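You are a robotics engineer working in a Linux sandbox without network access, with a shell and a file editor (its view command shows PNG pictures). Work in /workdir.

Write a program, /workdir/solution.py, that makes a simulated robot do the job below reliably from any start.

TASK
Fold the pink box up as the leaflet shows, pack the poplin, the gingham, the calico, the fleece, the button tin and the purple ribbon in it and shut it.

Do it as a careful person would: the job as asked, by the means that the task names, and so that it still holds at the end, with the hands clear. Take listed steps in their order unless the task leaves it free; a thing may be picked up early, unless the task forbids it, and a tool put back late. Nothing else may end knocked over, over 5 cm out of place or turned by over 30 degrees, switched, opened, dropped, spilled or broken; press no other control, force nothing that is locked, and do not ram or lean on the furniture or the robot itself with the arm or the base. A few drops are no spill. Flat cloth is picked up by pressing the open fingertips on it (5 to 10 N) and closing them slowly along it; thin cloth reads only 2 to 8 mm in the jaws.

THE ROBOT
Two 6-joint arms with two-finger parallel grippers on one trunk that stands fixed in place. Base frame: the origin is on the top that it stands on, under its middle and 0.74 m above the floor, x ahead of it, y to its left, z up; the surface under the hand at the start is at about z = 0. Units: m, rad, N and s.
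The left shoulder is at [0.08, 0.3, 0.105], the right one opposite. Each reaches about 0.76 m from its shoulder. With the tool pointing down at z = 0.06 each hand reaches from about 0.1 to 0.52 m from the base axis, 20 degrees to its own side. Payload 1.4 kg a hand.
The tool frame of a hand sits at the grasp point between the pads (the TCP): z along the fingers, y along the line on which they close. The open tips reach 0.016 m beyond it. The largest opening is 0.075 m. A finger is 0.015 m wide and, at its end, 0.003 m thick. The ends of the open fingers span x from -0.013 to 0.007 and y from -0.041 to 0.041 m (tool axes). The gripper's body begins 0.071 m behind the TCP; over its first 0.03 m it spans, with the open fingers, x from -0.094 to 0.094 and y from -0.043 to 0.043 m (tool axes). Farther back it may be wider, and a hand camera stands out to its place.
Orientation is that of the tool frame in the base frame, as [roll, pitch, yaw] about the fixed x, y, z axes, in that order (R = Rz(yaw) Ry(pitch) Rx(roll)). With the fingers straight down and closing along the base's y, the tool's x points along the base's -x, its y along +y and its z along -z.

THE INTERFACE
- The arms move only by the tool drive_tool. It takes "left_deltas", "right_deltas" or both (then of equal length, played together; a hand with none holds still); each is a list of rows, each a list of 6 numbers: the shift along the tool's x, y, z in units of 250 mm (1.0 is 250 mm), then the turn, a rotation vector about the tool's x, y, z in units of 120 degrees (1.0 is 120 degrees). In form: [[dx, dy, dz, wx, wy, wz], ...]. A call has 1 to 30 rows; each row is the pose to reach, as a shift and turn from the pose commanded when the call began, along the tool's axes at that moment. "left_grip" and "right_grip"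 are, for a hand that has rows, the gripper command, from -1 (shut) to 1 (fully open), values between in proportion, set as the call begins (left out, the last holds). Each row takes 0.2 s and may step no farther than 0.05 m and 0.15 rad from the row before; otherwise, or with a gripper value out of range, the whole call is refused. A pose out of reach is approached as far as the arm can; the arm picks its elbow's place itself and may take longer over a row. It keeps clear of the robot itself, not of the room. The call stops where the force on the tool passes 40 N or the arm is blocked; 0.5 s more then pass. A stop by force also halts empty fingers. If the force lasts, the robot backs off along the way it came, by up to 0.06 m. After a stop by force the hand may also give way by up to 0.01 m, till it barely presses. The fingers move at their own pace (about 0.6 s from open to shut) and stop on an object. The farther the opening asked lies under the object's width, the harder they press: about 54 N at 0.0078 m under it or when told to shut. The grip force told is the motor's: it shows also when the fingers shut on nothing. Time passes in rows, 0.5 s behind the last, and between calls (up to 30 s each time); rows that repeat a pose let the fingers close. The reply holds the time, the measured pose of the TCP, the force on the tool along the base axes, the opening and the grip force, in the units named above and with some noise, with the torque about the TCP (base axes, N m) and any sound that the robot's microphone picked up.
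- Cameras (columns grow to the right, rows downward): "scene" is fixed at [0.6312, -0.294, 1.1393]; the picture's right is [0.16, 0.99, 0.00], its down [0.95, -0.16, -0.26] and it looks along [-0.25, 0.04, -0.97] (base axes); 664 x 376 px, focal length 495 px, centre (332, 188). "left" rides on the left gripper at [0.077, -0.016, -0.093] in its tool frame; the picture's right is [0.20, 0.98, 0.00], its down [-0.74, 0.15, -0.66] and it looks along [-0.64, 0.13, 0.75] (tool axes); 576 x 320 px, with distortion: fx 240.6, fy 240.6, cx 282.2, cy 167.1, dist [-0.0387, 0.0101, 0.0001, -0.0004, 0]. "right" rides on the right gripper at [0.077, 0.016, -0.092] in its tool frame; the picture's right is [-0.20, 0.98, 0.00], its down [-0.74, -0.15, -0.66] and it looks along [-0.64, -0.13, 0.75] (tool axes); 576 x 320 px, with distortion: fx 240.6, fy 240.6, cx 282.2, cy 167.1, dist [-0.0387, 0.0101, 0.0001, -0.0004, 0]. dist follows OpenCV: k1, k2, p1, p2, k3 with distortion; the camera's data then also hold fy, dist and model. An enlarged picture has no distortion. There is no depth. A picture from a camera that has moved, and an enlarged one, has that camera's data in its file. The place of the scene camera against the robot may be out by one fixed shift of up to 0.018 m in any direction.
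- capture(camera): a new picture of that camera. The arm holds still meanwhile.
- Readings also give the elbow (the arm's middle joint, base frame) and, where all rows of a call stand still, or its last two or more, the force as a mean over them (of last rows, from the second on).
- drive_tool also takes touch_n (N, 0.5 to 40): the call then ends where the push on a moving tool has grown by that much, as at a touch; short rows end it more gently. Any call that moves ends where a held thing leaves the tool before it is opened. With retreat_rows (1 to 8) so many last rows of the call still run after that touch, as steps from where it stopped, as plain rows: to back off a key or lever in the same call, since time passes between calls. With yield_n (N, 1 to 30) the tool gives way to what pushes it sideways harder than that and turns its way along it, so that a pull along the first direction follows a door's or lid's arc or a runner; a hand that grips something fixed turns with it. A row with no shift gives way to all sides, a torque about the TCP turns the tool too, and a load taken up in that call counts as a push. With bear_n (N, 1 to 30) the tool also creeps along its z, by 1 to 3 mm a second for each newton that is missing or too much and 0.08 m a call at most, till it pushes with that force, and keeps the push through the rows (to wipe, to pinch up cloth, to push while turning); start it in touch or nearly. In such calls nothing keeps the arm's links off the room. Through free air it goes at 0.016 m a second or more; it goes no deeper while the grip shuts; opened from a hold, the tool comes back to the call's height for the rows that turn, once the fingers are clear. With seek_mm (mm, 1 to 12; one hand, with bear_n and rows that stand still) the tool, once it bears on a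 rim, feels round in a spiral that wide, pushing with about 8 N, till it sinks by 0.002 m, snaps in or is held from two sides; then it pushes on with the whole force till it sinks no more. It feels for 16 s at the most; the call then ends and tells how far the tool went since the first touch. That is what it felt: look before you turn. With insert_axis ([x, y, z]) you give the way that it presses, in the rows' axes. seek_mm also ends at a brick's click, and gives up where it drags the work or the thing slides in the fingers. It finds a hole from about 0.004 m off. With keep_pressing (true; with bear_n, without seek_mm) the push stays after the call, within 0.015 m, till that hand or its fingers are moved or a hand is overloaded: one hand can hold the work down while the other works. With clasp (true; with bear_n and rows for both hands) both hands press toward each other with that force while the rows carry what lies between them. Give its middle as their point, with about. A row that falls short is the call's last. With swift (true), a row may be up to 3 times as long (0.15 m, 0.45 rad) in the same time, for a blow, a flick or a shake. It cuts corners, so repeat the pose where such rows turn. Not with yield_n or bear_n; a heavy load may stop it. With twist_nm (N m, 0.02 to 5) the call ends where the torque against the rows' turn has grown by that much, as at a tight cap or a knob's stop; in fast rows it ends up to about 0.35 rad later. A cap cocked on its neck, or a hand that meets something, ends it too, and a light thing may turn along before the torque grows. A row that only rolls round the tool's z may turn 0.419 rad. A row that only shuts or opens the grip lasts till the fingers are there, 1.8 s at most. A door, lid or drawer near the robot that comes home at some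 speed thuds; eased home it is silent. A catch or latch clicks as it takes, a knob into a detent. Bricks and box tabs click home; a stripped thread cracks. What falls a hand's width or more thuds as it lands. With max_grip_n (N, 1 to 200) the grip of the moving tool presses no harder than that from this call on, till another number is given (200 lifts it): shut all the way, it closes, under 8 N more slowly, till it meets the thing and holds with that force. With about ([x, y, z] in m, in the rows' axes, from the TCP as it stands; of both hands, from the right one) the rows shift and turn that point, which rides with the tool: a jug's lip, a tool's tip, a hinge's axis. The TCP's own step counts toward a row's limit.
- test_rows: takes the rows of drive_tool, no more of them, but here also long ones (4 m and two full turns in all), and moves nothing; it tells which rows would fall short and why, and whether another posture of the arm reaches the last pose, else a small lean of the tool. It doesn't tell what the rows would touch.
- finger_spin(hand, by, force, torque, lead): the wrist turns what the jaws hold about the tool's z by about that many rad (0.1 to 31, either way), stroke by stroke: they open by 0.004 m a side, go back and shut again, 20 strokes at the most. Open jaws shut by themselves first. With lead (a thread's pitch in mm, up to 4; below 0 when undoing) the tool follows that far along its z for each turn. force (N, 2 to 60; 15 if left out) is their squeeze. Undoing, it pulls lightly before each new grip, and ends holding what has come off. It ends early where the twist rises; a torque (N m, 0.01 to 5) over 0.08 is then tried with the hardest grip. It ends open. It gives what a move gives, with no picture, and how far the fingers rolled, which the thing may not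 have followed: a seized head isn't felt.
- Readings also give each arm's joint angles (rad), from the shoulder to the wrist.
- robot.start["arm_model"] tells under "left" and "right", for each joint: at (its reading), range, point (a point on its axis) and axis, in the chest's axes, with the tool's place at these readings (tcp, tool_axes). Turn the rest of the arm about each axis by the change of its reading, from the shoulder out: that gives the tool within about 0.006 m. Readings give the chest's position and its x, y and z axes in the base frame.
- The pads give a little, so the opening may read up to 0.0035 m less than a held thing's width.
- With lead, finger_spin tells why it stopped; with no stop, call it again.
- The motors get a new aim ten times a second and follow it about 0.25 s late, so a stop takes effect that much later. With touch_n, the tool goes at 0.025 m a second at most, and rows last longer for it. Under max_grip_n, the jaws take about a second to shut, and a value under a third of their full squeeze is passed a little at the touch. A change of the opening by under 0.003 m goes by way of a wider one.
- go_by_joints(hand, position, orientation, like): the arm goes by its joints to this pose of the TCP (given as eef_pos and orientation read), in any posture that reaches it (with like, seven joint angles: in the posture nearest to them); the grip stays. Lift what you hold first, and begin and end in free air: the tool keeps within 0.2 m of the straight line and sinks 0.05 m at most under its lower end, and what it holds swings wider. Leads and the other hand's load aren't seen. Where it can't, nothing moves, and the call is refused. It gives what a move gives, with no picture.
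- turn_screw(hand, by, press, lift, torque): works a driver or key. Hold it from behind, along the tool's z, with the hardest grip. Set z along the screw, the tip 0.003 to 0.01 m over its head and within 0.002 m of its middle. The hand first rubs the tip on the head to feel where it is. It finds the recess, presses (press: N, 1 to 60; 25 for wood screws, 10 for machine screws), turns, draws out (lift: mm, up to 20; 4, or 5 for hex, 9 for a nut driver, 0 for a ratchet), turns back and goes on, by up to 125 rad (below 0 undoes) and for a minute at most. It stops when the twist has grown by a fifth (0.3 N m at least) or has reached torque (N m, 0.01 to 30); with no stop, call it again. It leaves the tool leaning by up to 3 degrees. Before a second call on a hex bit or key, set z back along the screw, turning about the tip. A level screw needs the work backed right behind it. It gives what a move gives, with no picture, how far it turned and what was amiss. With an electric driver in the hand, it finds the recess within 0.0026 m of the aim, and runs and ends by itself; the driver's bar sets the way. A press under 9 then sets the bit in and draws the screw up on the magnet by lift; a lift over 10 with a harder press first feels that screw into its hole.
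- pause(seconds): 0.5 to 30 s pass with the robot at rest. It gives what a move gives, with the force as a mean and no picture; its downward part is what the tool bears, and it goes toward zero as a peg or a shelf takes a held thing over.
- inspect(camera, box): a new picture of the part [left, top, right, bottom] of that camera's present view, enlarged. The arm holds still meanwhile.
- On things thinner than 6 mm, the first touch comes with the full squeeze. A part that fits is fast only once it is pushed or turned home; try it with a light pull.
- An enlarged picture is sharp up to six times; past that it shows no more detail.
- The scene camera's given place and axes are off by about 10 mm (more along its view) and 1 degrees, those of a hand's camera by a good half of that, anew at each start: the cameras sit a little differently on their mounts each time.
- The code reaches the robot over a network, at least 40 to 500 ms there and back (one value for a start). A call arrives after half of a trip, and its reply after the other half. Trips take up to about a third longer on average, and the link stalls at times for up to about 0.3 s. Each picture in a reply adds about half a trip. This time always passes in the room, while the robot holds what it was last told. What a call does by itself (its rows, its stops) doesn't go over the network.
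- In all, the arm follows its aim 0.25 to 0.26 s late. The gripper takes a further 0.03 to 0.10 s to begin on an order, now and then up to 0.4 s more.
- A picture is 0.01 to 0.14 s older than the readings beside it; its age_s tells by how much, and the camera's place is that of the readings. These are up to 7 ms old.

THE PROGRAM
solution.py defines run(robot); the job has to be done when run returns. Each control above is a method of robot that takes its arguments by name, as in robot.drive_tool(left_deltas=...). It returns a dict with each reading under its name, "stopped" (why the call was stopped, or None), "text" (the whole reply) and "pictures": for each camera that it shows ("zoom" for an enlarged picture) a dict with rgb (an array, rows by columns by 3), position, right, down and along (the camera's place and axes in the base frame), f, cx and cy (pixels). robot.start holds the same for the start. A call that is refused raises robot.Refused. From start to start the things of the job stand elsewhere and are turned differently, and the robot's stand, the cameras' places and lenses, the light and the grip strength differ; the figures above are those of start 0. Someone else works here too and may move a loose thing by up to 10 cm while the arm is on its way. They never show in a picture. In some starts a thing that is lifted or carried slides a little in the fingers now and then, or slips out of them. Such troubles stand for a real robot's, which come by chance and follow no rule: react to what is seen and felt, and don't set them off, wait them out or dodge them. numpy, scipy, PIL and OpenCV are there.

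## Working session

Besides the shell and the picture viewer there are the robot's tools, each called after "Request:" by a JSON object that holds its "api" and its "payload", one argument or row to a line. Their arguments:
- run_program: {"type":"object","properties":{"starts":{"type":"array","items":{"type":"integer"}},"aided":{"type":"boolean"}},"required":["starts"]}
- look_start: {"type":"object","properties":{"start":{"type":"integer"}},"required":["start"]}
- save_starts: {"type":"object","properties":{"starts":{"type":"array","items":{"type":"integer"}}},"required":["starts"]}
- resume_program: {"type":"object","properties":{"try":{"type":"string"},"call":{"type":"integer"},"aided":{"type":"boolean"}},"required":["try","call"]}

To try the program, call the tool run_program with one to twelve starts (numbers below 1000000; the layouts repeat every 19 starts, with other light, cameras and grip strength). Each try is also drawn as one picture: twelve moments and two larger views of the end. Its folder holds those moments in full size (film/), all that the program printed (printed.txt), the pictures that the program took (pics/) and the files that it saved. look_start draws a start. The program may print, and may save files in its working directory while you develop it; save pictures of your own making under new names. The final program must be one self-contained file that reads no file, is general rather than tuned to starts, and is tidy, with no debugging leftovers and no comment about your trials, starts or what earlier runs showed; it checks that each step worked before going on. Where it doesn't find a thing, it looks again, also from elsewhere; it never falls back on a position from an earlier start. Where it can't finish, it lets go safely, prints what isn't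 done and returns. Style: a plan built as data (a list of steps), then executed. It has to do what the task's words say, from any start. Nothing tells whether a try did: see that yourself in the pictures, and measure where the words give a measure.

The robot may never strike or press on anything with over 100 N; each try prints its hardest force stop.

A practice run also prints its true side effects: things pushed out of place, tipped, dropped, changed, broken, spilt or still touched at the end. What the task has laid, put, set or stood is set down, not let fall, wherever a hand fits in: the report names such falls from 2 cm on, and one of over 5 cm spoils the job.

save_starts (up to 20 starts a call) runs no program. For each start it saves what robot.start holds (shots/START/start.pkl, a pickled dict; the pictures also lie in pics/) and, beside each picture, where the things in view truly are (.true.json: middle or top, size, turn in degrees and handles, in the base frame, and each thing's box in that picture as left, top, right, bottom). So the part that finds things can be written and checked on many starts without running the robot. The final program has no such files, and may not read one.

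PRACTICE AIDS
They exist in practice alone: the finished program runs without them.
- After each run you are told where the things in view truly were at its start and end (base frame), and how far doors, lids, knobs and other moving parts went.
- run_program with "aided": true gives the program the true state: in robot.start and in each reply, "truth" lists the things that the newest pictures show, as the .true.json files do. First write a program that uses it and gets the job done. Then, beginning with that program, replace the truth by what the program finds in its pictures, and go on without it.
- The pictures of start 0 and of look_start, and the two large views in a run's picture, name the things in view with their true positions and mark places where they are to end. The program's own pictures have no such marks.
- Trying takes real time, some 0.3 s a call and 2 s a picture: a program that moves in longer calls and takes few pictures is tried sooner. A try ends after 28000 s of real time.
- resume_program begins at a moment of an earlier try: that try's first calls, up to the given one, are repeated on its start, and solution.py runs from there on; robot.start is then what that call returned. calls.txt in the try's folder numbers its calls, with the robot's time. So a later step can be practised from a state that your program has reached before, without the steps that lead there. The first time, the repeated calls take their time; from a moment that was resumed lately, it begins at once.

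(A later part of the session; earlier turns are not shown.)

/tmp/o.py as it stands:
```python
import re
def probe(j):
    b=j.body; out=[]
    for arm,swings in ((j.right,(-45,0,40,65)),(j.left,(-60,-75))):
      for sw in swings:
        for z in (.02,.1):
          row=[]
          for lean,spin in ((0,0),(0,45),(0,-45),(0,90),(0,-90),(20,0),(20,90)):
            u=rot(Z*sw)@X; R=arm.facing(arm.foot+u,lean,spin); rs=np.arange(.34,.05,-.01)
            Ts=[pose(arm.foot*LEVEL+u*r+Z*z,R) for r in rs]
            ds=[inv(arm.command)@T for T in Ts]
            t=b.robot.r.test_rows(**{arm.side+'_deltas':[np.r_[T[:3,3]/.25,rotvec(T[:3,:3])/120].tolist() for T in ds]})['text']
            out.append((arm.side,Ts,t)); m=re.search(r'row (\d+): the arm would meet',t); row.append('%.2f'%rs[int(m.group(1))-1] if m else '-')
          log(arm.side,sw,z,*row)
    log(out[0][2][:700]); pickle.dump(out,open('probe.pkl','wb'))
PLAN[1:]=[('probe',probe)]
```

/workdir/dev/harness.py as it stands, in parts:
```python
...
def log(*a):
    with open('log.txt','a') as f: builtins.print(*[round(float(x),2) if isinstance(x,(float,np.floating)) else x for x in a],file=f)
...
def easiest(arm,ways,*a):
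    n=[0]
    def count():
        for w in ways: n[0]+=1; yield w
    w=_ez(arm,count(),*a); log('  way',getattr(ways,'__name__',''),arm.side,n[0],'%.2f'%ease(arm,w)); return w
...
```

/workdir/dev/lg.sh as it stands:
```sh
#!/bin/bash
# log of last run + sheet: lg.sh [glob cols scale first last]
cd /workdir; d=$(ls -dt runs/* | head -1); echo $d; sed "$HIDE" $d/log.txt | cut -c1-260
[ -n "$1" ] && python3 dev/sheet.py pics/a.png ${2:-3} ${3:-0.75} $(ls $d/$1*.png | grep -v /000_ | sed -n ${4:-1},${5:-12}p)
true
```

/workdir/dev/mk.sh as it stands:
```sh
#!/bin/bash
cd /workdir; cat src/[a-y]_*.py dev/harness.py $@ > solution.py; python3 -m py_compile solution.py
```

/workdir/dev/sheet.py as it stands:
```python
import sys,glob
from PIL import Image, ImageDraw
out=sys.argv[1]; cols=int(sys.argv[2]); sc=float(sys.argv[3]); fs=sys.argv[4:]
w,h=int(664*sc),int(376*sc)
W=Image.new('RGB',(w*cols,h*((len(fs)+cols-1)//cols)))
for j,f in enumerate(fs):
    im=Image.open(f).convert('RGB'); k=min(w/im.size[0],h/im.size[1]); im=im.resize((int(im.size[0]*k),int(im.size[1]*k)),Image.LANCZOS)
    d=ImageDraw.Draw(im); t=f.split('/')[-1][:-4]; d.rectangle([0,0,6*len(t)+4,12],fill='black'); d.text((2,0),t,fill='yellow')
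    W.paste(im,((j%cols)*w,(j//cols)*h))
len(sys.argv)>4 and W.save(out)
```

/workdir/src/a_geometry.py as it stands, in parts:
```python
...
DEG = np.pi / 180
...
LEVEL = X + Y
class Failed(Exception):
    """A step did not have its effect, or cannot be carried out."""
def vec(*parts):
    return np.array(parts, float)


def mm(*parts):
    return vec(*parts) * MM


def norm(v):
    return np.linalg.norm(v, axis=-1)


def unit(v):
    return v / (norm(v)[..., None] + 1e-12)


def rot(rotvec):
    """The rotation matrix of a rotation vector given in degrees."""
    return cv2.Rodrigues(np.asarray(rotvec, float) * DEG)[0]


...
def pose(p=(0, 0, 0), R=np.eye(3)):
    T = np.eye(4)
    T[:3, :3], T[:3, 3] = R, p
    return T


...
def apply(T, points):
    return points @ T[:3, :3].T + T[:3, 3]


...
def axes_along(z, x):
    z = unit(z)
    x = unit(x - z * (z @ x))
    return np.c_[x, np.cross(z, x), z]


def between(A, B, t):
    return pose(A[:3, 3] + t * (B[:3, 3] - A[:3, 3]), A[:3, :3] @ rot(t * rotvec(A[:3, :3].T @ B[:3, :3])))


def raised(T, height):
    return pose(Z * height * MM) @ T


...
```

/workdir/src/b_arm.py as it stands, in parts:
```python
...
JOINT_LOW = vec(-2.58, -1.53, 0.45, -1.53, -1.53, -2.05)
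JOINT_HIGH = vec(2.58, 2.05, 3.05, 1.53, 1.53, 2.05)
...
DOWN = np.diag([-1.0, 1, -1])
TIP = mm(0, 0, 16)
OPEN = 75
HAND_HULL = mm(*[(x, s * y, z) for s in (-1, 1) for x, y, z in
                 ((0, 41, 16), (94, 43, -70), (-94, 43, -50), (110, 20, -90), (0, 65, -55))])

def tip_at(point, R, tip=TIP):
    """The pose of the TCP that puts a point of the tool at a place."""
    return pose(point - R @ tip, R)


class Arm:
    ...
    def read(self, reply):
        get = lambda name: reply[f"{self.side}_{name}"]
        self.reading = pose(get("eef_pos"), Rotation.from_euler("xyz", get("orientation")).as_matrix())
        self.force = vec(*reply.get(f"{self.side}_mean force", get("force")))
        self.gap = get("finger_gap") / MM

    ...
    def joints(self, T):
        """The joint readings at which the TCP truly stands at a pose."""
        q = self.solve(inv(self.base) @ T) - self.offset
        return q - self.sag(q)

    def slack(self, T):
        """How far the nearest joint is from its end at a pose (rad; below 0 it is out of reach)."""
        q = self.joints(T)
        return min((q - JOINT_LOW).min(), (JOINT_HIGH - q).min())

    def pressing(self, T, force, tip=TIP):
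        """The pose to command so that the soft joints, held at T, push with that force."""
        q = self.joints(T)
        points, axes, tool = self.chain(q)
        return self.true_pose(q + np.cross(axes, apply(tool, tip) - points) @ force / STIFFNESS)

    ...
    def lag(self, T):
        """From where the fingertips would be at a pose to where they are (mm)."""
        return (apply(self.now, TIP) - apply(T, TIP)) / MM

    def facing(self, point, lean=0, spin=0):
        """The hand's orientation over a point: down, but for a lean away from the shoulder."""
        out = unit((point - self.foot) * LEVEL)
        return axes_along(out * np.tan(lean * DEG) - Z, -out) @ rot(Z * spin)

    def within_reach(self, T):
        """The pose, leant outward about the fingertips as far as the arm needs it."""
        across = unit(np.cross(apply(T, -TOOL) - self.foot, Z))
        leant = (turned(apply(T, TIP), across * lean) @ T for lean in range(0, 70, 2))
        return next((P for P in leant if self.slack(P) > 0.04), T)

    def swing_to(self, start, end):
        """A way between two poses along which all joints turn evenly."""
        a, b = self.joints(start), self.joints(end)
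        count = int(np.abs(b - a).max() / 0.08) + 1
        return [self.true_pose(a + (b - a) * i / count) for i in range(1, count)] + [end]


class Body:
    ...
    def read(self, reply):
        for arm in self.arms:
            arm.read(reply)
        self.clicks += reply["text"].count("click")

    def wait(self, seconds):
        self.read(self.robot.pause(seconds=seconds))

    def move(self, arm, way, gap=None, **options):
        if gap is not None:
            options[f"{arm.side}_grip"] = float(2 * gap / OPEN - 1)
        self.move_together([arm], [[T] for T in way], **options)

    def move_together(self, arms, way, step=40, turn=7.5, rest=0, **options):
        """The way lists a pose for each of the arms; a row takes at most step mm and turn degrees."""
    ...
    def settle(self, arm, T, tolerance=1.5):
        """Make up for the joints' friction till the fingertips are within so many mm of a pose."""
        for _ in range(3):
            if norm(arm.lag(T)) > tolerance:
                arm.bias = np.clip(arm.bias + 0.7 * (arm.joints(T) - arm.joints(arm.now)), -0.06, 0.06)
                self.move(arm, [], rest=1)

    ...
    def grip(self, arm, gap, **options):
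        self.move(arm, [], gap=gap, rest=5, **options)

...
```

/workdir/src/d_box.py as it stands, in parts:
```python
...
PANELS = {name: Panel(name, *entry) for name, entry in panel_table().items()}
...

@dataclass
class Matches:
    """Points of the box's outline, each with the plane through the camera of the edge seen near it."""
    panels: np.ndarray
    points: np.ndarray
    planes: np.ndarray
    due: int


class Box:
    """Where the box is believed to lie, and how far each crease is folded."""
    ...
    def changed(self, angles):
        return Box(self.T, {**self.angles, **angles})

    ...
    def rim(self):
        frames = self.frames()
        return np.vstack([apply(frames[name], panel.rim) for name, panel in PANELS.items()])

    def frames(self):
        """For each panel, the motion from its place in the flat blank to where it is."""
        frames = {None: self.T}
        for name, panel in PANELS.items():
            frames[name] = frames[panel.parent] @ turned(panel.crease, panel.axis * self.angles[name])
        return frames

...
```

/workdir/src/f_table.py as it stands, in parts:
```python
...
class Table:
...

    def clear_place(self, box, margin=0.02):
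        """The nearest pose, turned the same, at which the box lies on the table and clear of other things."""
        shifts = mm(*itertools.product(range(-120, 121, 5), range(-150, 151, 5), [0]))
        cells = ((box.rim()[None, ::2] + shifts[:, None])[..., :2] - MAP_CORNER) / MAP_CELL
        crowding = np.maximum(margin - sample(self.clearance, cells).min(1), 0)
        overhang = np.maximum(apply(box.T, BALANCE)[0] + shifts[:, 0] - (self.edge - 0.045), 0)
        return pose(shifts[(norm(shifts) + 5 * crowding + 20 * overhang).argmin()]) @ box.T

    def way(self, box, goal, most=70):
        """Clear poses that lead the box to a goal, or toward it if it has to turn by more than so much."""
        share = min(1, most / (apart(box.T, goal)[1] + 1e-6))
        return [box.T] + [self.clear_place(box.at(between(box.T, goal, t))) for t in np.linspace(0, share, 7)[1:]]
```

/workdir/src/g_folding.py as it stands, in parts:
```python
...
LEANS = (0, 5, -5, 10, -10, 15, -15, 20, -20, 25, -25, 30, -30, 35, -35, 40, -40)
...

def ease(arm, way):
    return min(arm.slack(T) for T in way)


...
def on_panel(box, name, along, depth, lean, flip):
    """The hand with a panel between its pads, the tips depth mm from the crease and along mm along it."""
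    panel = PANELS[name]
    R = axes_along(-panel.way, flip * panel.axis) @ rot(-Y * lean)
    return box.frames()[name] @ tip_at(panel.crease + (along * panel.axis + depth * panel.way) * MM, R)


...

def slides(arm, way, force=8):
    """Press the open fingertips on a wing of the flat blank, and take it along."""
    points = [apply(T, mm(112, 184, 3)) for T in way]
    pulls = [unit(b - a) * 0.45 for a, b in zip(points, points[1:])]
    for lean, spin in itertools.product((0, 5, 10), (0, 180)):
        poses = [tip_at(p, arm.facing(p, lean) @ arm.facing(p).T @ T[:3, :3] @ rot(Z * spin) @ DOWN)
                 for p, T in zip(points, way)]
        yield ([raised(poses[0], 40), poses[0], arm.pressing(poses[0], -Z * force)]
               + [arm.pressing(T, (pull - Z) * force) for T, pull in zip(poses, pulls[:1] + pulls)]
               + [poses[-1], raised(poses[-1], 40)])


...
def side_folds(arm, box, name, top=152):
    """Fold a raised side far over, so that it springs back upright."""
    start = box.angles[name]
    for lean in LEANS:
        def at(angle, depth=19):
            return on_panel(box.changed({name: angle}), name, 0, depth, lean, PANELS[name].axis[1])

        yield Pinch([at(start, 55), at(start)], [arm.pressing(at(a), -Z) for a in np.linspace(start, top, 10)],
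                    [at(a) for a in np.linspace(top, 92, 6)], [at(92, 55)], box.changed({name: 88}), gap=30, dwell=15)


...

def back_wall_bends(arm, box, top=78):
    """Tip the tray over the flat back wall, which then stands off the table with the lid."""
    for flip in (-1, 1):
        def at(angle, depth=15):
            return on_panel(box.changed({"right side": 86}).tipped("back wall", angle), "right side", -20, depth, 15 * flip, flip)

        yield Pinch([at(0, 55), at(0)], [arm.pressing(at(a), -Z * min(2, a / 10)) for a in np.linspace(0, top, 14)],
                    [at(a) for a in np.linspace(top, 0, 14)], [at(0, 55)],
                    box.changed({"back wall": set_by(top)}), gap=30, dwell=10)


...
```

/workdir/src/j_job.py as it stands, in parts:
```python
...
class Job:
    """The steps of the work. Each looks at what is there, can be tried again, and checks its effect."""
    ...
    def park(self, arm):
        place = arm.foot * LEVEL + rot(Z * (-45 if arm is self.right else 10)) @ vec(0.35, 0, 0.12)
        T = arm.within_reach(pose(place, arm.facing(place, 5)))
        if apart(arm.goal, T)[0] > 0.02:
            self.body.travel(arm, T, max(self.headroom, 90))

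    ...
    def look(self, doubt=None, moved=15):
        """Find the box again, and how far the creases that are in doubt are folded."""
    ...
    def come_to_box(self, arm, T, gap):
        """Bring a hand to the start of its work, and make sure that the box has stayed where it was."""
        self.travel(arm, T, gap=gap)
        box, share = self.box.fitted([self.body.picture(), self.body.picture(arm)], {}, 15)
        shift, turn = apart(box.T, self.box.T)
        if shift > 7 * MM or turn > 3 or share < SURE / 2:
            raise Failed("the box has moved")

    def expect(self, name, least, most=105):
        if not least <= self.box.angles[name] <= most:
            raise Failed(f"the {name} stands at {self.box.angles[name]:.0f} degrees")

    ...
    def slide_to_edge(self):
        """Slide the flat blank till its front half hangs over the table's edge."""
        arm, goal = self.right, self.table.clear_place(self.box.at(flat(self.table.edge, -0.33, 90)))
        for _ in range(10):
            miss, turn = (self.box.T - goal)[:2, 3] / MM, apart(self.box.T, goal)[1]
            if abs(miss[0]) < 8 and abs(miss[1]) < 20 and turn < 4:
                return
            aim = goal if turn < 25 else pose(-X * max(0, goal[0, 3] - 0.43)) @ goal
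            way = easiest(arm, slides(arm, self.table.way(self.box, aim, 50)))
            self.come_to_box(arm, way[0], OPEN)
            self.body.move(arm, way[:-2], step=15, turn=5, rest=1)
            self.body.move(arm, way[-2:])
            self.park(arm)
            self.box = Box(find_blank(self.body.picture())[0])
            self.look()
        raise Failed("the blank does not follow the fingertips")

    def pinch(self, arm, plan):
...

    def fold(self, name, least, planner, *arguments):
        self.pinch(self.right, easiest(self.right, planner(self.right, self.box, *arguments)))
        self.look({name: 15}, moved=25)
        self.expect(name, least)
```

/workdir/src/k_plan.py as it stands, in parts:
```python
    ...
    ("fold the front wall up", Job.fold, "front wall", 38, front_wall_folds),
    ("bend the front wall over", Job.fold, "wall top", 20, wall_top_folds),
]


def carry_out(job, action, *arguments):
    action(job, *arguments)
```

```bash
cd /workdir && cat runs/071*/log.txt
```

```text
resumed 070_start0/state_159.7_0.4141.pkl 159.7
right -45 0.02 0.16 0.12 0.12 0.14 0.12 0.19 0.16
right -45 0.1 0.10 0.09 0.09 0.11 0.10 0.15 0.13
right 0 0.02 0.16 0.09 0.12 0.12 0.12 0.19 0.13
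right 0 0.1 0.10 0.09 0.09 0.11 0.10 0.15 0.13
right 40 0.02 0.16 0.09 0.12 0.12 0.14 0.19 0.13
right 40 0.1 0.10 0.09 0.09 0.11 0.10 0.15 0.13
right 65 0.02 0.16 0.09 0.14 0.15 0.15 0.19 0.17
right 65 0.1 0.10 0.09 0.09 0.11 0.10 0.15 0.13
left -60 0.02 0.16 0.14 0.09 0.15 0.14 0.19 0.18
left -60 0.1 0.10 0.09 0.09 0.11 0.11 0.15 0.13
left -75 0.02 0.16 0.27 0.11 0.16 0.16 0.19 0.34
left -75 0.1 0.10 0.09 0.09 0.11 0.11 0.16 0.13
right hand would fall short: row 19, 20, 21, 22, 23, 24, 25, 26, 27, 28, 29, 30 (row 19: the arm would meet the robot's body; short by 0.003 m and 0.0 rad; no clear posture reaches the last pose from here)
== 1 probe call 78 t 199.8
```

```bash
cd /workdir && cat dev/ed.py; python3 - <<'EOF'
def sub(f,a,b):
    s=open(f).read(); assert s.count(a)==1,(f,a,s.count(a)); open(f,'w').write(s.replace(a,b))
sub('src/b_arm.py','''        """How far the nearest joint is from its end at a pose (rad; below 0 it is out of reach)."""
        q = self.joints(T)
        return min((q - JOINT_LOW).min(), (JOINT_HIGH - q).min())
''','''        """How far a pose is from a joint's end (rad) or from the robot's posts; below 0 it is out of reach."""
        q = self.joints(T)
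        posts = norm((apply(T, HAND_HULL)[:, None] - [self.foot, 0 * self.foot]) * LEVEL).min() - POST
        return min((q - JOINT_LOW).min(), (JOINT_HIGH - q).min(), 5 * posts)
''')
sub('src/b_arm.py','OPEN = 75\n','OPEN = 75\nPOST = 0.06                                         # the radius of the trunk and of the arms\' feet\n')
sub('src/g_folding.py','''def slides(arm, way, force=8):
    """Press the open fingertips on a wing of the flat blank, and take it along."""
    points = [apply(T, mm(112, 184, 3)) for T in way]
    pulls = [unit(b - a) * 0.45 for a, b in zip(points, points[1:])]
    for lean, spin in itertools.product((0, 5, 10), (0, 180)):
        poses = [tip_at(p, arm.facing(p, lean) @ arm.facing(p).T @ T[:3, :3] @ rot(Z * spin) @ DOWN)
                 for p, T in zip(points, way)]
        yield ([raised(poses[0], 40), poses[0], arm.pressing(poses[0], -Z * force)]
               + [arm.pressing(T, (pull - Z) * force) for T, pull in zip(poses, pulls[:1] + pulls)]
               + [poses[-1], raised(poses[-1], 40)])
''','''def slides(arm, way, edge, force=8):
    """Press the open fingertips on a wing of the flat blank, and lead it along as much of a way as can be."""
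    for count, s, spin in itertools.product(range(len(way), 1, -1), (-1, 1), (0, 180)):
        poses = [T @ tip_at(mm(112 * s, 184, 3), rot(Z * spin) @ DOWN) for T in way[:count]]
        pulls = [0.45 * unit(B[:3, 3] - A[:3, 3]) for A, B in zip(poses, poses[1:])]
        if all(T[0, 3] + 0.04 * abs(T[0, 1]) < edge - 0.015 for T in poses):
            yield ([raised(poses[0], 40), poses[0], arm.pressing(poses[0], -Z * force)]
                   + [arm.pressing(T, (pull - Z) * force) for T, pull in zip(poses, pulls[:1] + pulls)]
                   + [poses[-1], raised(poses[-1], 40)])
''')
sub('src/j_job.py','slides(arm, self.table.way(self.box, aim, 50))','slides(arm, self.table.way(self.box, aim, 50), self.table.edge)')
EOF
echo "LAST=1" > /tmp/o.py; dev/mk.sh /tmp/o.py
```

```text
def sub(f,a,b):
    import glob; f=glob.glob('/workdir/src/'+f+'_*.py')[0] if len(f)==1 else f
    s=open(f).read(); assert s.count(a)==1,(f,a,s.count(a)); open(f,'w').write(s.replace(a,b))
```

Request:
{"api": "resume_program", "payload": {
  "try": "070_start0",
  "call": 77,
  "aided": true
}}

```text
start 0: the program ran to its end; ended at 302 s after 73 calls; force stops 0; side effects: none; picture: runs/072_start0/film.png
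truly, at the start (base frame, m): pink box middle [0.357, -0.29, 0.002], turned -179.0 degrees; poplin middle [0.311, 0.153, 0.016], turned -5.0 degrees; pink box inside top [0.357, -0.292, 0.003], turned -179.0 degrees; gingham middle [0.421, 0.137, 0.016], turned -10.0 degrees; calico middle [0.3, 0.076, 0.016], turned -11.0 degrees; fleece middle [0.411, 0.06, 0.016], turned -6.0 degrees; button tin middle [0.296, -0.003, 0.017], turned -8.0 degrees; purple ribbon middle [0.395, -0.016, 0.017], turned -8.0 degrees; pink box left side middle [0.479, -0.289, 0.002], turned to 0.0 degrees (shut 90.0, open 0.0); pink box back wall middle [0.358, -0.382, 0.002], turned to -0.0 degrees (shut 90.0, open 0.0); pink box front wall middle [0.356, -0.199, 0.002], turned to -0.0 degrees (shut 90.0, open 0.0); pink box left back ear middle [0.479, -0.379, 0.002], turned to 0.0 degrees (shut 90.0, open 0.0); pink box left front ear middle [0.477, -0.197, 0.002], turned to 0.0 degrees (shut 90.0, open 0.0); pink box wall top middle [0.356, -0.176, 0.002], turned to -0.0 degrees (shut 90.0, open 0.0); pink box inner wall middle [0.356, -0.154, 0.002], turned to 0.0 degrees (shut 90.0, open 0.0); pink box right side middle [0.236, -0.292, 0.002], turned to 0.0 degrees (shut 90.0, open 0.0)
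truly, at the end (base frame, m): pink box middle [0.482, -0.31, 0.002], turned 94.0 degrees; poplin middle [0.311, 0.153, 0.016], turned -5.0 degrees; pink box inside top [0.481, -0.31, 0.003], turned 94.0 degrees; gingham middle [0.421, 0.137, 0.016], turned -10.0 degrees; calico middle [0.3, 0.076, 0.016], turned -11.0 degrees; fleece middle [0.411, 0.06, 0.016], turned -6.0 degrees; button tin middle [0.296, -0.003, 0.017], turned -8.0 degrees; purple ribbon middle [0.395, -0.016, 0.017], turned -8.0 degrees; pink box back wall middle [0.391, -0.317, 0.002], turned to -0.1 degrees (shut 90.0, open 0.0); pink box lid middle [0.306, -0.323, 0.002], turned to 0.0 degrees (shut 90.0, open 0.0); pink box right back ear middle [0.384, -0.196, 0.002], turned to 0.2 degrees (shut 90.0, open 0.0); pink box right lid wing middle [0.295, -0.212, 0.002], turned to 0.1 degrees (shut 90.0, open 0.0); pink box left back ear middle [0.401, -0.437, 0.002], turned to 0.2 degrees (shut 90.0, open 0.0); pink box left lid wing middle [0.311, -0.434, 0.002], turned to -0.0 degrees (shut 90.0, open 0.0); pink box right side middle [0.474, -0.189, 0.002], turned to 0.1 degrees (shut 90.0, open 0.0); pink box lid flap middle [0.224, -0.328, 0.002], turned to 0.2 degrees (shut 90.0, open 0.0)
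truly, parts that move: pink box left side turns from 90 (shut) to 0 (open) degrees: 0 at the start, 0 to 0.1 on the way, 0.1 at the end; pink box back wall turns from 90 (shut) to 0 (open) degrees: -0 at the start, -0.1 to -0 on the way, -0.1 at the end; pink box front wall turns from 90 (shut) to 0 (open) degrees: -0 at the start, -0 to -0 on the way, 0 at the end; pink box left back ear turns from 90 (shut) to 0 (open) degrees: 0 at the start, 0 to 0.2 on the way, 0.2 at the end; pink box left front ear turns from 90 (shut) to 0 (open) degrees: 0 at the start, 0 to 0.1 on the way, 0.1 at the end; pink box wall top turns from 90 (shut) to 0 (open) degrees: -0 at the start, -0 to -0 on the way, -0 at the end; pink box inner wall turns from 90 (shut) to 0 (open) degrees: 0 at the start, 0 to 0 on the way, -0 at the end; pink box right side turns from 90 (shut) to 0 (open) degrees: 0 at the start, 0 to 0.1 on the way, 0.1 at the end
```

```bash
cd /workdir && dev/lg.sh
```

```text
runs/072_start0
resumed 070_start0/state_159.7_0.4141.pkl 159.7
  way slides right 20 0.16
  chk 81 0.88 d1/0.1 E[365 -298 -179.9] | T[357 -290 -179.0 0]
   . 82 slide_to_edge r tip (148 149 2) lag (-21 23 6) F (-2 2 8) gap 75.0 T[356 -286 171.0 0]
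   . 83 slide_to_edge r tip (150 149 42) lag (2 -1 -1) F (-2 -1 -1) gap 75.0 T[356 -286 170.0 0]
 fit 89 0.95 d2/0.3 E[365 -292 169.7] | T[356 -286 170.0 0]
  way slides right 2 0.20
  chk 93 0.91 d1/0.1 E[364 -293 169.8] | T[356 -286 170.0 0]
   . 94 slide_to_edge r tip (29 218 2) lag (-25 9 10) F (-3 1 7) gap 75.0 T[359 -289 141.0 0]
   . 95 slide_to_edge r tip (25 220 43) lag (1 0 -0) F (0 -0 -1) gap 75.0 T[359 -289 141.0 0]
 fit 101 0.94 d1/0.6 E[368 -295 140.6] | T[359 -289 141.0 0]
  way slides right 2 0.37
  chk 105 0.93 d1/0.1 E[367 -296 140.7] | T[359 -289 141.0 0]
   . 106 slide_to_edge r tip (4 191 2) lag (-28 4 7) F (-3 2 7) gap 75.0 T[380 -282 113.0 0]
   . 107 slide_to_edge r tip (0 190 41) lag (0 -2 -2) F (0 0 -2) gap 75.0 T[380 -282 113.0 0]
 fit 113 0.88 d1/0.1 E[389 -289 112.1] | T[380 -282 113.0 0]
  way slides right 2 0.47
  chk 117 0.93 d1/0.0 E[389 -289 112.1] | T[380 -282 113.0 0]
   . 118 slide_to_edge r tip (-113 130 1) lag (3 14 8) F (-0 4 7) gap 75.0 T[427 -279 108.0 0]
   . 119 slide_to_edge r tip (-115 130 42) lag (-1 3 -1) F (0 2 0) gap 75.0 T[427 -279 108.0 0]
 fit 125 0.88 d1/0.5 E[436 -287 107.5] | T[427 -279 108.0 0]
  way slides right 2 0.48
  chk 129 0.93 d0/0.0 E[436 -287 107.5] | T[427 -279 108.0 0]
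   . 130 slide_to_edge r tip (-111 163 2) lag (1 12 8) F (-1 3 5) gap 75.0 T[465 -296 99.0 0]
   . 131 slide_to_edge r tip (-111 164 41) lag (0 1 -2) F (-0 1 -1) gap 75.0 T[465 -296 99.0 0]
 fit 137 0.88 d1/0.5 E[474 -305 98.5] | T[465 -296 99.0 0]
  way slides right 2 0.48
  chk 141 0.92 d1/0.1 E[473 -305 98.5] | T[465 -296 99.0 0]
   . 142 slide_to_edge r tip (-113 177 2) lag (5 13 8) F (0 2 5) gap 75.0 T[482 -310 94.0 0]
   . 143 slide_to_edge r tip (-112 179 42) lag (1 1 -1) F (1 1 -1) gap 75.0 T[482 -310 94.0 0]
 fit 149 0.89 d2/0.6 E[491 -319 93.4] | T[482 -310 94.0 0]
== 1 slide the blank to the table's edge call 150 t 302.2
```

```bash
cd /workdir && python3 - <<'EOF'
exec(open('dev/ed.py').read())
sub('g','''        pulls = [0.45''','''        poses = [between(poses[0], T, 1.25) for T in poses]      # the card trails behind the fingertips
        pulls = [0.45''')
sub('j','for _ in range(10):\n            miss','for _ in range(14):\n            miss')
sub('j','turn < 4:','turn < 5:')
EOF
echo "LAST=13" > /tmp/o.py; dev/mk.sh /tmp/o.py
cat > dev/lg.sh <<'EOF'
#!/bin/bash
# lg.sh [run-glob] [sed script]: the log of a run, without the move lines unless V=1
cd /workdir; for d in $( [ -n "$1" ] && ls -d runs/$1* || ls -dt runs/* | head -1); do echo $d; ( [ -n "$V" ] && cat $d/log.txt || grep -v '^   \.' $d/log.txt ) | sed "$2" | cut -c1-200; done
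EOF
```

```text
(no output)
```

Request:
{"api": "resume_program", "payload": {
  "try": "072_start0",
  "call": 150,
  "aided": true
}}

```text
start 0: the program ran to its end; ended at 768 s after 192 calls; force stops 0; side effects: none; picture: runs/073_start0/film.png
truly, at the start (base frame, m): pink box middle [0.357, -0.29, 0.002], turned -179.0 degrees; poplin middle [0.311, 0.153, 0.016], turned -5.0 degrees; pink box inside top [0.357, -0.292, 0.003], turned -179.0 degrees; gingham middle [0.421, 0.137, 0.016], turned -10.0 degrees; calico middle [0.3, 0.076, 0.016], turned -11.0 degrees; fleece middle [0.411, 0.06, 0.016], turned -6.0 degrees; button tin middle [0.296, -0.003, 0.017], turned -8.0 degrees; purple ribbon middle [0.395, -0.016, 0.017], turned -8.0 degrees; pink box left side middle [0.479, -0.289, 0.002], turned to 0.0 degrees (shut 90.0, open 0.0); pink box back wall middle [0.358, -0.382, 0.002], turned to -0.0 degrees (shut 90.0, open 0.0); pink box front wall middle [0.356, -0.199, 0.002], turned to -0.0 degrees (shut 90.0, open 0.0); pink box left back ear middle [0.479, -0.379, 0.002], turned to 0.0 degrees (shut 90.0, open 0.0); pink box left front ear middle [0.477, -0.197, 0.002], turned to 0.0 degrees (shut 90.0, open 0.0); pink box wall top middle [0.356, -0.176, 0.002], turned to -0.0 degrees (shut 90.0, open 0.0); pink box inner wall middle [0.356, -0.154, 0.002], turned to 0.0 degrees (shut 90.0, open 0.0); pink box right side middle [0.236, -0.292, 0.002], turned to 0.0 degrees (shut 90.0, open 0.0)
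truly, at the end (base frame, m): pink box middle [0.354, -0.406, 0.002], turned -169.0 degrees; poplin middle [0.311, 0.153, 0.016], turned -5.0 degrees; pink box inside top [0.355, -0.408, 0.003], turned -169.0 degrees; gingham middle [0.421, 0.137, 0.016], turned -10.0 degrees; calico middle [0.3, 0.076, 0.016], turned -11.0 degrees; fleece middle [0.411, 0.06, 0.016], turned -6.0 degrees; button tin middle [0.296, -0.003, 0.017], turned -8.0 degrees; purple ribbon middle [0.395, -0.016, 0.017], turned -8.0 degrees; pink box inner wall middle [0.336, -0.312, 0.057], turned to 1.3 degrees (shut 90.0, open 0.0); pink box wall top middle [0.336, -0.311, 0.035], turned to 41.7 degrees (shut 90.0, open 0.0); pink box front wall middle [0.338, -0.323, 0.017], turned to 49.6 degrees (shut 90.0, open 0.0); pink box right front ear middle [0.264, -0.354, 0.022], turned to 89.2 degrees (shut 90.0, open 0.0); pink box right side middle [0.254, -0.426, 0.021], turned to 87.0 degrees (shut 90.0, open 0.0); pink box left side middle [0.455, -0.386, 0.021], turned to 86.1 degrees (shut 90.0, open 0.0); pink box back wall middle [0.372, -0.496, 0.002], turned to -0.0 degrees (shut 90.0, open 0.0); pink box right back ear middle [0.265, -0.515, 0.021], turned to -16.9 degrees (shut 90.0, open 0.0)
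truly, parts that move: pink box left side turns from 90 (shut) to 0 (open) degrees: 0 at the start, 0 to 148.6 on the way, 86.1 at the end; pink box back wall turns from 90 (shut) to 0 (open) degrees: -0 at the start, -1.4 to 1.7 on the way, -0 at the end; pink box front wall turns from 90 (shut) to 0 (open) degrees: -0 at the start, -0 to 89.3 on the way, 49.6 at the end; pink box left back ear turns from 90 (shut) to 0 (open) degrees: 0 at the start, -31.3 to 0.2 on the way, -15.2 at the end; pink box left front ear turns from 90 (shut) to 0 (open) degrees: 0 at the start, -30.6 to 150.2 on the way, 89.4 at the end; pink box wall top turns from 90 (shut) to 0 (open) degrees: -0 at the start, -0 to 77.1 on the way, 41.7 at the end; pink box inner wall turns from 90 (shut) to 0 (open) degrees: 0 at the start, 0 to 5.3 on the way, 1.3 at the end; pink box right side turns from 90 (shut) to 0 (open) degrees: 0 at the start, 0 to 149.2 on the way, 87 at the end
```

```bash
cd /workdir && dev/lg.sh
```

```text
runs/073_start0
resumed 072_start0/state_302.2_0.383.pkl 302.2
  way side_lifts right 11 0.21
  chk 154 0.94 d1/0.1 E[490 -319 93.4] | T[482 -310 94.0 0]
 fit 165 0.86 d2/0.7 E[491 -318 94.0] LS69 | T[482 -309 95.0 1] LS67
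== 2 lift the left side call 166 t 335.0
  way side_lifts right 5 0.11
  chk 170 0.91 d1/0.1 E[490 -318 93.9] | T[482 -309 95.0 1] LS67
 fit 181 0.87 d4/0.1 E[488 -320 93.9] RS71 | T[479 -311 95.0 1] LS67 RS67
== 3 lift the right side call 182 t 367.6
  way carries right 8 0.12
  chk 186 0.80 d1/0.1 E[487 -320 94.0] | T[479 -311 95.0 1] RS67
 fit 196 0.87 d3/0.3 E[413 -330 90.3] | T[404 -322 91.0 0] LS66 RS67
== 4  call 197 t 392.8
  way side_folds right 2 0.16
  chk 201 0.90 d1/0.1 E[412 -330 90.3] | T[404 -322 91.0 0] LS66
 fit 212 0.79 d2/0.4 E[412 -329 90.7] LS91 | T[403 -321 91.0 0] LS89 RS66 LBE-15
== 5 fold the left side up call 213 t 437.3
  way side_folds right 1 0.18
  chk 217 0.78 d1/0.2 E[411 -330 90.4] | T[403 -321 91.0 0] RS66
 fit 228 0.75 d0/0.1 E[412 -329 90.7] RS94 | T[403 -321 91.0 0] LS89 RS89 LBE-15 RBE-17
== 6 fold the right side up call 229 t 481.4
  way carries right 1 0.23
  chk 233 0.80 d1/0.3 E[411 -328 90.5] | T[403 -321 91.0 0] LS89 RS89 LFE-15 LBE-15
 fit 243 0.83 d1/0.2 E[386 -359 138.6] | T[378 -352 139.0 0] LS86 RS89 RFE-17 LBE-15 RBE-17
  way carries right 1 0.10
  chk 247 0.76 d1/0.1 E[386 -360 138.6] | T[378 -352 139.0 0] LS86 RS89 LFE-15 LBE-15
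 fit 258 0.80 d3/0.7 E[348 -391 -175.7] | T[340 -384 -175.0 0] LS86 RS89 LFE-15 RFE-17 RBE-17
== 7  call 259 t 540.5
  way ear_folds right 1 0.21
  chk 263 0.81 d2/0.1 E[348 -389 -175.8] | T[340 -384 -175.0 0] RS89 LFE-15 RFE-17 RBE-17
 fit 275 0.79 d7/2.7 E[345 -397 -178.5] RFE88 | T[338 -390 -178.0 0] LS86 RS87 LFE-15 RFE89 RBE-17
== 8 turn the right front ear in call 276 t 589.9
  way ear_folds right 2 0.26
  chk 280 0.82 d1/0.0 E[344 -397 -178.4] | T[338 -390 -178.0 0] LS86 LFE-15 RFE89 LBE-15
 fit 292 0.85 d4/1.0 E[346 -401 -177.5] LFE89 | T[338 -394 -177.0 0] LS87 RS87 LFE90 RFE89 RBE-17
== 9 turn the left front ear in call 293 t 635.5
== 10  call 294 t 637.0
  way front_wall_bends right 1 0.43
  chk 298 0.87 d1/0.1 E[346 -400 -177.3] | T[338 -394 -177.0 0] LS87 RS87 LFE90 RFE89 LBE-15
 fit 309 0.84 d16/7.5 E[358 -411 -170.0] FW36 | T[351 -404 -169.0 0] LS88 RS87 LFE83 RFE88 FW32 RBE-17
== 11 lift the front wall call 310 t 679.7
  way front_wall_folds right 1 0.29
  chk 314 0.85 d1/0.0 E[358 -410 -169.9] | T[351 -404 -169.0 0] LS88 RS87 LFE83 RFE88 FW32
 fit 325 0.83 d2/0.0 E[360 -411 -169.9] FW54 | T[353 -404 -169.0 0] LS86 RS87 LFE89 RFE89 FW51
== 12 fold the front wall up call 326 t 733.9
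  way wall_top_folds right 1 0.14
  chk 330 0.85 d1/0.0 E[360 -411 -169.9] | T[353 -404 -169.0 0] LS86 RS87 LFE89 RFE89 FW51
 fit 341 0.84 d2/0.2 E[361 -412 -169.7] WT38 | T[354 -406 -169.0 0] LS86 RS87 LFE89 RFE89 FW50 WT42 RBE-17
== 13 bend the front wall over call 342 t 768.0
```

```bash
cd /workdir && python3 - <<'EOF'
exec(open('dev/ed.py').read())
sub('g','''    start = box.angles[name]
    for lean in LEANS:
        def at(angle, depth=19):''','''    start = box.angles[name]
    result = box.changed({name: 88, **{ear: -16 for ear, panel in PANELS.items() if panel.parent == name}})
    for lean in LEANS:
        def at(angle, depth=19):''')
sub('g','[at(92, 55)], box.changed({name: 88}), gap=30, dwell=15)','[at(92, 55)], result, gap=30, dwell=15)')
sub('g','so that it springs back upright."""','so that it springs back upright, with its ears a little splayed."""')
sub('g','''def ease(arm, way):''','''@dataclass
class Strokes:
    """Poses that a hand takes one by one, each with an opening of the jaws."""
    steps: list

    def __iter__(self):
        return (T for T, _ in self.steps)


def ease(arm, way):''')
sub('g','''def back_wall_bends(''','''def rolls(arm, box):
    """With the jaws astride the front wall, one finger pushes its end down into the tray and draws it home."""
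    def hand(angle):
        return on_panel(box.changed({"front wall": angle}), "front wall", 0, 0, 5, -1)[:3, :3]

    def push(wall, top, inner, slant, force, place, finger):
        frame = box.changed({"front wall": wall, "wall top": top, "inner wall": inner}).frames()["inner wall"]
        return arm.pressing(tip_at(apply(frame, place), hand(slant), finger), -Z * force, finger)

    def draw(y, z, gap, force):
        return arm.pressing(tip_at(apply(box.T, mm(0, y, z)), hand(90), mm(0, -gap / 2, 16)), -Z * force), gap

    wall, top = box.angles["front wall"], box.angles["wall top"]
    end, face = mm(0, -154, 0), mm(0, -144, 0)
    back, heel, tip = mm(0, -31, 6), mm(0, -28, 16), mm(0, -25, 16)
    first = push(wall, top, 0, 130, 1, end, back)
    over = [push(*row) for row in (
        (wall - 2, 56, 3, 130, 3.5, end, back), (58, 68, 5, 130, 4.5, end, back), (78, 66, 5, 130, 4.5, end, back),
        (92, 66, 5, 120, 4.5, face, heel), (92, 76, 8, 110, 5, face, heel),
        (90, 90, 10, 95, 6, face, tip), (90, 90, 25, 90, 7, face, tip))]
    home = [draw(*row) for row in ((-40, 20, 40, 6), (-40, 10, 38, 6), (-40, 3, 38, 6), (-46, 3, 27, 3),
                                   (-52, 3, 20, 1), (-58, 3, 14, 1), (-63, 3, 9, 1))]
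    yield Strokes([(T, 50) for T in [raised(first, 20), raised(first, -4)] + over] + home)


def presses(arm, point, force, jaws):
    """Come from above, and push down on a point with the fingertips, the jaws' line along a direction."""
    for lean, flip in itertools.product(LEANS, (1, -1)):
        T = tip_at(point, axes_along(-Z, flip * np.cross(jaws, Z)) @ rot(Y * lean))
        yield [raised(T, 45), arm.pressing(T, -Z * 2), arm.pressing(T, -Z * force), T, raised(T, 45)]


def back_wall_bends(''')
sub('f','''    def clear_place(self, box, margin=0.02):''','''    def clear_place(self, box, margin=0.015):''')
sub('f','''        cells = ((box.rim()[None, ::2] + shifts''','''        rim = box.rim()
        cells = ((rim[rim[:, 2] < 0.025][::2] + shifts''')
sub('f','(norm(shifts) + 5 * crowding + 20 * overhang)','(norm(shifts * (3, 1, 0)) + 10 * crowding + 30 * overhang)')
sub('j','''    def fold(self, name, least, planner, *arguments):
        self.pinch(self.right, easiest(self.right, planner(self.right, self.box, *arguments)))
        self.look({name: 15}, moved=25)
        self.expect(name, least)
''','''    def fold(self, name, least, planner, *arguments):
        arm = self.left if name == "left wing" else self.right
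        plan = easiest(arm, planner(arm, self.box, *arguments))
        doubt = {crease: 15 for crease, angle in plan.result.angles.items() if angle != self.box.angles[crease]}
        if arm is self.left:
            self.park(self.right)
        self.pinch(arm, plan)
        self.park(self.left)
        self.look(doubt, moved=25)
        self.expect(name, least)

    def follow(self, arm, strokes, step):
        self.come_to_box(arm, *strokes.steps[0])
        for T, gap in strokes.steps[1:]:
            self.body.move(arm, [T], gap=gap, step=step, turn=4, rest=1)

    def roll(self):
        """Roll the front wall over the ears till its two tabs click into the floor."""
        arm, body = self.right, self.body
        self.follow(arm, easiest(arm, rolls(arm, self.box)), step=8)
        body.grip(arm, 0)
        thickness = arm.gap
        body.grip(arm, 24)
        body.move(arm, [raised(arm.goal, 60)])
        if not 6 < thickness < 11 or body.clicks < 2:
            raise Failed("the front wall's tabs have not clicked home")
        self.box = self.box.changed(dict.fromkeys(("front wall", "wall top", "inner wall", "left side", "right side",
                                                   "left front ear", "right front ear"), 90))
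        self.look()

    def seat_wall(self):
        arm = self.right
        way = easiest(arm, presses(arm, apply(self.box.T, mm(0, -68, 42)), 15, self.box.T[:3, 0]))
        self.come_to_box(arm, way[0], OPEN)
        self.body.move(arm, way[1:3], step=10, rest=10)
        self.body.move(arm, way[3:], step=15)
        self.look()

    # ---- shutting the lid

    def swing_lid(self, cage):
        """The left hand holds the tray down while the right one brings the lid over it."""
        body, left, right = self.body, self.left, self.right
        swing, hold = easiest(right, swings(right, self.box, cage), 0.06), easiest(left, holds(left, self.box), 0.06)
        self.come_to_box(right, swing[0], OPEN)
        self.come_to_box(left, hold[0], 50)
        body.move(left, hold[1:], step=12, rest=1)
        body.move(right, swing[1:], step=12, rest=1)
        body.settle(right, cage.start)
        body.move(left, [hold[1], hold[0], moved_along(self.box, hold[0], -130, 0, 10)], step=15)

    def tuck_wings(self):
        """With the jaws astride the lid's side edges, the hands press the wings in and lower the lid."""
        body, left = self.body, self.left
        self.look({"back wall": 8, "lid": 3, "left wing": 8, "right wing": 8})
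        cage = [easiest(arm, cages(arm, self.box), 0.06) for arm in body.arms]
        self.swing_lid(cage[1])
        above = raised(cage[0].start, 20)
        body.move(left, left.swing_to(left.goal, moved_along(self.box, above, -100, 0, 0)) + [above], gap=OPEN, step=20)
        body.settle(left, above)
        body.move(left, [cage[0].start], step=10)
        for poses in zip(cage[0].work, cage[1].work):
            body.move_together(body.arms, [poses], step=5, turn=2, rest=1)
        self.box = self.box.changed({"back wall": 88, "lid": 65, "left wing": 87, "right wing": 87})
        self.park(left)
        self.look({"back wall": 4, "lid": 15, "left wing": 20, "right wing": 20, "flap": 8}, moved=25)
        self.expect("left wing", 75, 125)
        self.expect("right wing", 75, 125)

    def shut(self):
        """Draw the flap in behind the front wall, and press the lid home."""
        arm, body = self.right, self.body
        self.follow(arm, easiest(arm, flap_tucks(arm, self.box)), step=5)
        way = easiest(arm, presses(arm, apply(self.box.T, mm(0, -45, 42)), 8, self.box.T[:3, 0]))
        body.move(arm, arm.swing_to(arm.goal, way[0]), gap=60)
        body.move(arm, way[1:2], step=6, rest=1)
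        if arm.lag(way[3])[2] > 7:
            raise Failed("the lid does not go down")
        body.move(arm, way[2:3], step=6, rest=1)
        body.wait(20)
        body.move(arm, way[3:], step=10)
        self.box = self.box.changed(dict.fromkeys(("back wall", "lid", "flap", "left wing", "right wing"), 90))
        self.look({"lid": 8})
''')
sub('k','''    ("bend the front wall over", Job.fold, "wall top", 20, wall_top_folds),
''','''    ("bend the front wall over", Job.fold, "wall top", 20, wall_top_folds),
    ("roll the front wall in", Job.roll),
    ("seat the front wall", Job.seat_wall),
    ("", Job.bring, (0.38, -0.33, 150)),
    ("turn the right back ear in", Job.fold, "right back ear", 75, ear_folds, "right back ear"),
    ("turn the left back ear in", Job.fold, "left back ear", 75, ear_folds, "left back ear"),
    ("", Job.bring, (0.421, -0.308, 138)),
    ("raise the back wall", Job.fold, "back wall", 28, back_wall_bends),
    ("fold the flap", Job.fold, "flap", 78, lid_edge_folds, "flap", 150, 15),
    ("", Job.bring, (0.35, -0.3, 200)),
    ("", Job.bring, (0.275, -0.185, 265)),
    ("fold the right wing", Job.fold, "right wing", 38, lid_edge_folds, "right wing", 97, 1),
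    ("fold the left wing", Job.fold, "left wing", 38, lid_edge_folds, "left wing", 97, 1),
    ("tuck the wings in", Job.tuck_wings),
    ("shut the lid", Job.shut),
''')
EOF
cat > src/h_shutting.py <<'EOF'
# ---------------------------------------------------------------- ways to shut the lid

# The lid's angle and the back wall's, how far from the lid's middle the inner fingertip stands on it (mm),
# the slant of the jaws' line against the lid, and the outer finger's push on the wing (N).
CAGE_ROWS = ((147, 88, 54.8, 25, 0), (147, 86, 45.5, 25, 1.8), (138, 80, 43, 28, 2), (135, 78, 37.6, 31, 2.2),
             (134, 78, 31.2, 33, 2.5), (134, 78, 25.2, 33, 2.8), (145, 82, 25.2, 33, 2.8), (157, 84, 25.2, 33, 2.8),
             (157, 88, 42.6, 30, 0))
# The lid's angle, the opening of the jaws (mm), and the rear fingertip's push on the lid (N).
FLAP_ROWS = ((160, 56, 2), (161, 48, 2), (162, 41, 2), (163, 35, 2), (167, 35, 2.2), (170, 35, 2.2), (169, 45, 0))


@dataclass
class Cage:
    """How one hand stands astride a wing, and what it does from there."""
    lean: float
    flip: int
    start: np.ndarray
    work: list

    def __iter__(self):
        return iter([raised(self.start, 30)] + self.work[:-1])


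def moved_along(box, T, *shift):
    return pose(box.T[:3, :3] @ mm(*shift)) @ T


def lid_frame(box, angle, wall):
    return box.changed({"back wall": wall, "lid": angle - wall}).frames()["lid"]


def astride(box, lid, s, slant, lean, flip):
    """The orientation of a hand astride a wing, and the corner of the inner fingertip that meets the lid."""
    jaws = flip * lid[:3, :3] @ vec(-s * np.cos(slant * DEG), 0, -np.sin(slant * DEG))
    across = unit(np.cross(jaws, box.T[:3, :3] @ rot(X * lean) @ -Z))
    return np.c_[across, jaws, np.cross(across, jaws)], mm(7 if across @ lid[:3, 2] > 0 else -13, flip * OPEN / 2, 16)


def holds(arm, box):
    """Bear on the front wall from the front, clear of the lid's way."""
    for lean in (30, 35, 40, 45):
        T = box.T @ tip_at(mm(-62, -65, 42.5), rot(X * lean) @ axes_along(-Z, Y), mm(-13, 0, 9))
        yield [T @ pose(mm(0, 0, -40)), T, arm.pressing(T, -Z * 5)]


def cages(arm, box):
    s = -1 if arm.side == "left" else 1
    for lean, flip in itertools.product((0, 10, 20), (-1, 1)):
        def at(angle, wall, x, slant):
            lid = lid_frame(box, angle, wall)
            return tip_at(apply(lid, mm(s * x, 216, 0)), *astride(box, lid, s, slant, lean, flip))

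        work = [arm.pressing(at(*row), -s * push * box.T[:3, 0] - 0.25 * Z, mm(0, -flip * OPEN / 2, 8))
                for *row, push in CAGE_ROWS]
        yield Cage(lean, flip, at(*CAGE_ROWS[0][:4]), work + [arm.within_reach(raised(at(157, 88, 47, 27), 45))])


def swings(arm, box, cage):
    """Hook the inner finger behind the lid's far edge, and draw the lid over till the hand stands astride it."""
    start = box.lid_angle

    def frame(angle):
        return lid_frame(box, angle, min(88, box.angles["back wall"] + 0.55 * (angle - start)))

    for first_lean in range(0, 50, 5):
        def at(angle):
            lid, lean = frame(angle), np.interp(angle, (110, 138), (first_lean, cage.lean))
            R, corner = astride(box, frame(138), 1, 28, lean, cage.flip)
            on_top = np.clip((angle - lean - 85) / 30, 0, 1)
            point = (1 - on_top) * (apply(lid, mm(68, 244, 0)) + R @ TIP) + on_top * apply(lid, mm(63.5, 212, 0))
            return arm.pressing(tip_at(point, R, corner), lid[:3, 2] * 0.7 * min(1, abs(angle - start) / 60))

        yield ([moved_along(box, at(start), 0, 20, up) for up in (55, 0)]
               + [at(angle) for angle in np.linspace(start, 135, 13)] + [arm.pressing(cage.start, -0.6 * Z)])


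def flap_tucks(arm, box):
    """One fingertip bears on the lid while the jaws shut, so that the other draws the flap in."""
    for spin, lean in itertools.product((0, 180), (23, 28, 18)):
        R = box.T[:3, :3] @ rot(X * lean) @ rot(Z * spin) @ DOWN

        def at(angle, gap, force):
            rear = mm(0, np.sign(R[:, 1] @ box.T[:3, 1]) * gap / 2, 16)
            return arm.pressing(tip_at(apply(lid_frame(box, angle, 90), mm(0, 211, 0)), R, rear), -Z * force, rear)

        rows = ((box.lid_angle, 56, 0),) + FLAP_ROWS
        steps = [(at(*row), row[1]) for row in rows]
        yield Strokes([(raised(steps[0][0], 45), 56)] + steps + [(raised(steps[-1][0], 35), 45)])


EOF
echo "LAST=99" > /tmp/o.py; dev/mk.sh /tmp/o.py
```

```text
(no output)
```

Request:
{"api": "resume_program", "payload": {
  "try": "073_start0",
  "call": 342,
  "aided": true
}}

```text
start 0: the program ran to its end; ended at 801 s after 19 calls; force stops 0; side effects: kit box front is still touched; kit box inner is still touched; picture: runs/074_start0/film.png
truly, at the start (base frame, m): pink box middle [0.357, -0.29, 0.002], turned -179.0 degrees; poplin middle [0.311, 0.153, 0.016], turned -5.0 degrees; pink box inside top [0.357, -0.292, 0.003], turned -179.0 degrees; gingham middle [0.421, 0.137, 0.016], turned -10.0 degrees; calico middle [0.3, 0.076, 0.016], turned -11.0 degrees; fleece middle [0.411, 0.06, 0.016], turned -6.0 degrees; button tin middle [0.296, -0.003, 0.017], turned -8.0 degrees; purple ribbon middle [0.395, -0.016, 0.017], turned -8.0 degrees; pink box left side middle [0.479, -0.289, 0.002], turned to 0.0 degrees (shut 90.0, open 0.0); pink box back wall middle [0.358, -0.382, 0.002], turned to -0.0 degrees (shut 90.0, open 0.0); pink box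 front wall middle [0.356, -0.199, 0.002], turned to -0.0 degrees (shut 90.0, open 0.0); pink box left back ear middle [0.479, -0.379, 0.002], turned to 0.0 degrees (shut 90.0, open 0.0); pink box left front ear middle [0.477, -0.197, 0.002], turned to 0.0 degrees (shut 90.0, open 0.0); pink box wall top middle [0.356, -0.176, 0.002], turned to -0.0 degrees (shut 90.0, open 0.0); pink box inner wall middle [0.356, -0.154, 0.002], turned to 0.0 degrees (shut 90.0, open 0.0); pink box right side middle [0.236, -0.292, 0.002], turned to 0.0 degrees (shut 90.0, open 0.0)
truly, at the end (base frame, m): pink box middle [0.354, -0.41, 0.002], turned -169.0 degrees; poplin middle [0.311, 0.153, 0.016], turned -5.0 degrees; pink box inside top [0.354, -0.412, 0.003], turned -169.0 degrees; gingham middle [0.421, 0.137, 0.016], turned -10.0 degrees; calico middle [0.3, 0.076, 0.016], turned -11.0 degrees; fleece middle [0.411, 0.06, 0.016], turned -6.0 degrees; button tin middle [0.296, -0.003, 0.017], turned -8.0 degrees; purple ribbon middle [0.395, -0.016, 0.017], turned -8.0 degrees; pink box front wall middle [0.339, -0.34, 0.021], turned to 89.7 degrees (shut 90.0, open 0.0); pink box inner wall middle [0.341, -0.347, 0.024], turned to 107.9 degrees (shut 90.0, open 0.0); pink box wall top middle [0.34, -0.343, 0.042], turned to 70.0 degrees (shut 90.0, open 0.0); pink box left side middle [0.453, -0.39, 0.021], turned to 88.9 degrees (shut 90.0, open 0.0); pink box right side middle [0.254, -0.43, 0.021], turned to 89.3 degrees (shut 90.0, open 0.0); pink box back wall middle [0.372, -0.5, 0.002], turned to -0.1 degrees (shut 90.0, open 0.0); pink box left back ear middle [0.477, -0.477, 0.021], turned to -15.2 degrees (shut 90.0, open 0.0); pink box right back ear middle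 [0.265, -0.519, 0.021], turned to -16.8 degrees (shut 90.0, open 0.0)
truly, parts that move: pink box left side turns from 90 (shut) to 0 (open) degrees: 0 at the start, 0 to 148.6 on the way, 88.9 at the end; pink box back wall turns from 90 (shut) to 0 (open) degrees: -0 at the start, -1.4 to 1.7 on the way, -0.1 at the end; pink box front wall turns from 90 (shut) to 0 (open) degrees: -0 at the start, -0 to 89.7 on the way, 89.7 at the end; pink box left back ear turns from 90 (shut) to 0 (open) degrees: 0 at the start, -31.3 to 0.2 on the way, -15.2 at the end; pink box left front ear turns from 90 (shut) to 0 (open) degrees: 0 at the start, -30.6 to 150.2 on the way, 89.5 at the end; pink box wall top turns from 90 (shut) to 0 (open) degrees: -0 at the start, -0 to 98.1 on the way, 70 at the end; pink box inner wall turns from 90 (shut) to 0 (open) degrees: 0 at the start, 0 to 107.9 on the way, 107.9 at the end; pink box right side turns from 90 (shut) to 0 (open) degrees: 0 at the start, 0 to 149.2 on the way, 89.3 at the end
```

```bash
cd /workdir && dev/lg.sh "" 's/ [LR]FE[0-9]*//g;/chk/s/|.*//'
```

```text
runs/074_start0
resumed 073_start0/state_768.0_0.3116.pkl 768.0
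  way rolls right 1 0.08
  chk 346 0.83 d2/0.0 E[362 -414 -169.7] 
STOP 361 stopped in row 2 (right hand): the held thing left the tool; the commanded pose is now the measured one
FAILED 361 move_together a move was cut short (stopped in row 2 (right hand): the held thing left the tool; the commanded pose is now the measured one)
Trace move_together:266 < _move:1394 < move:238 < follow:1237 < roll:1242 < carry_out:1343 <run_path>.Failed: a move was cut short (stopped in row 2 (right hand): the held thing left the tool; the com
```

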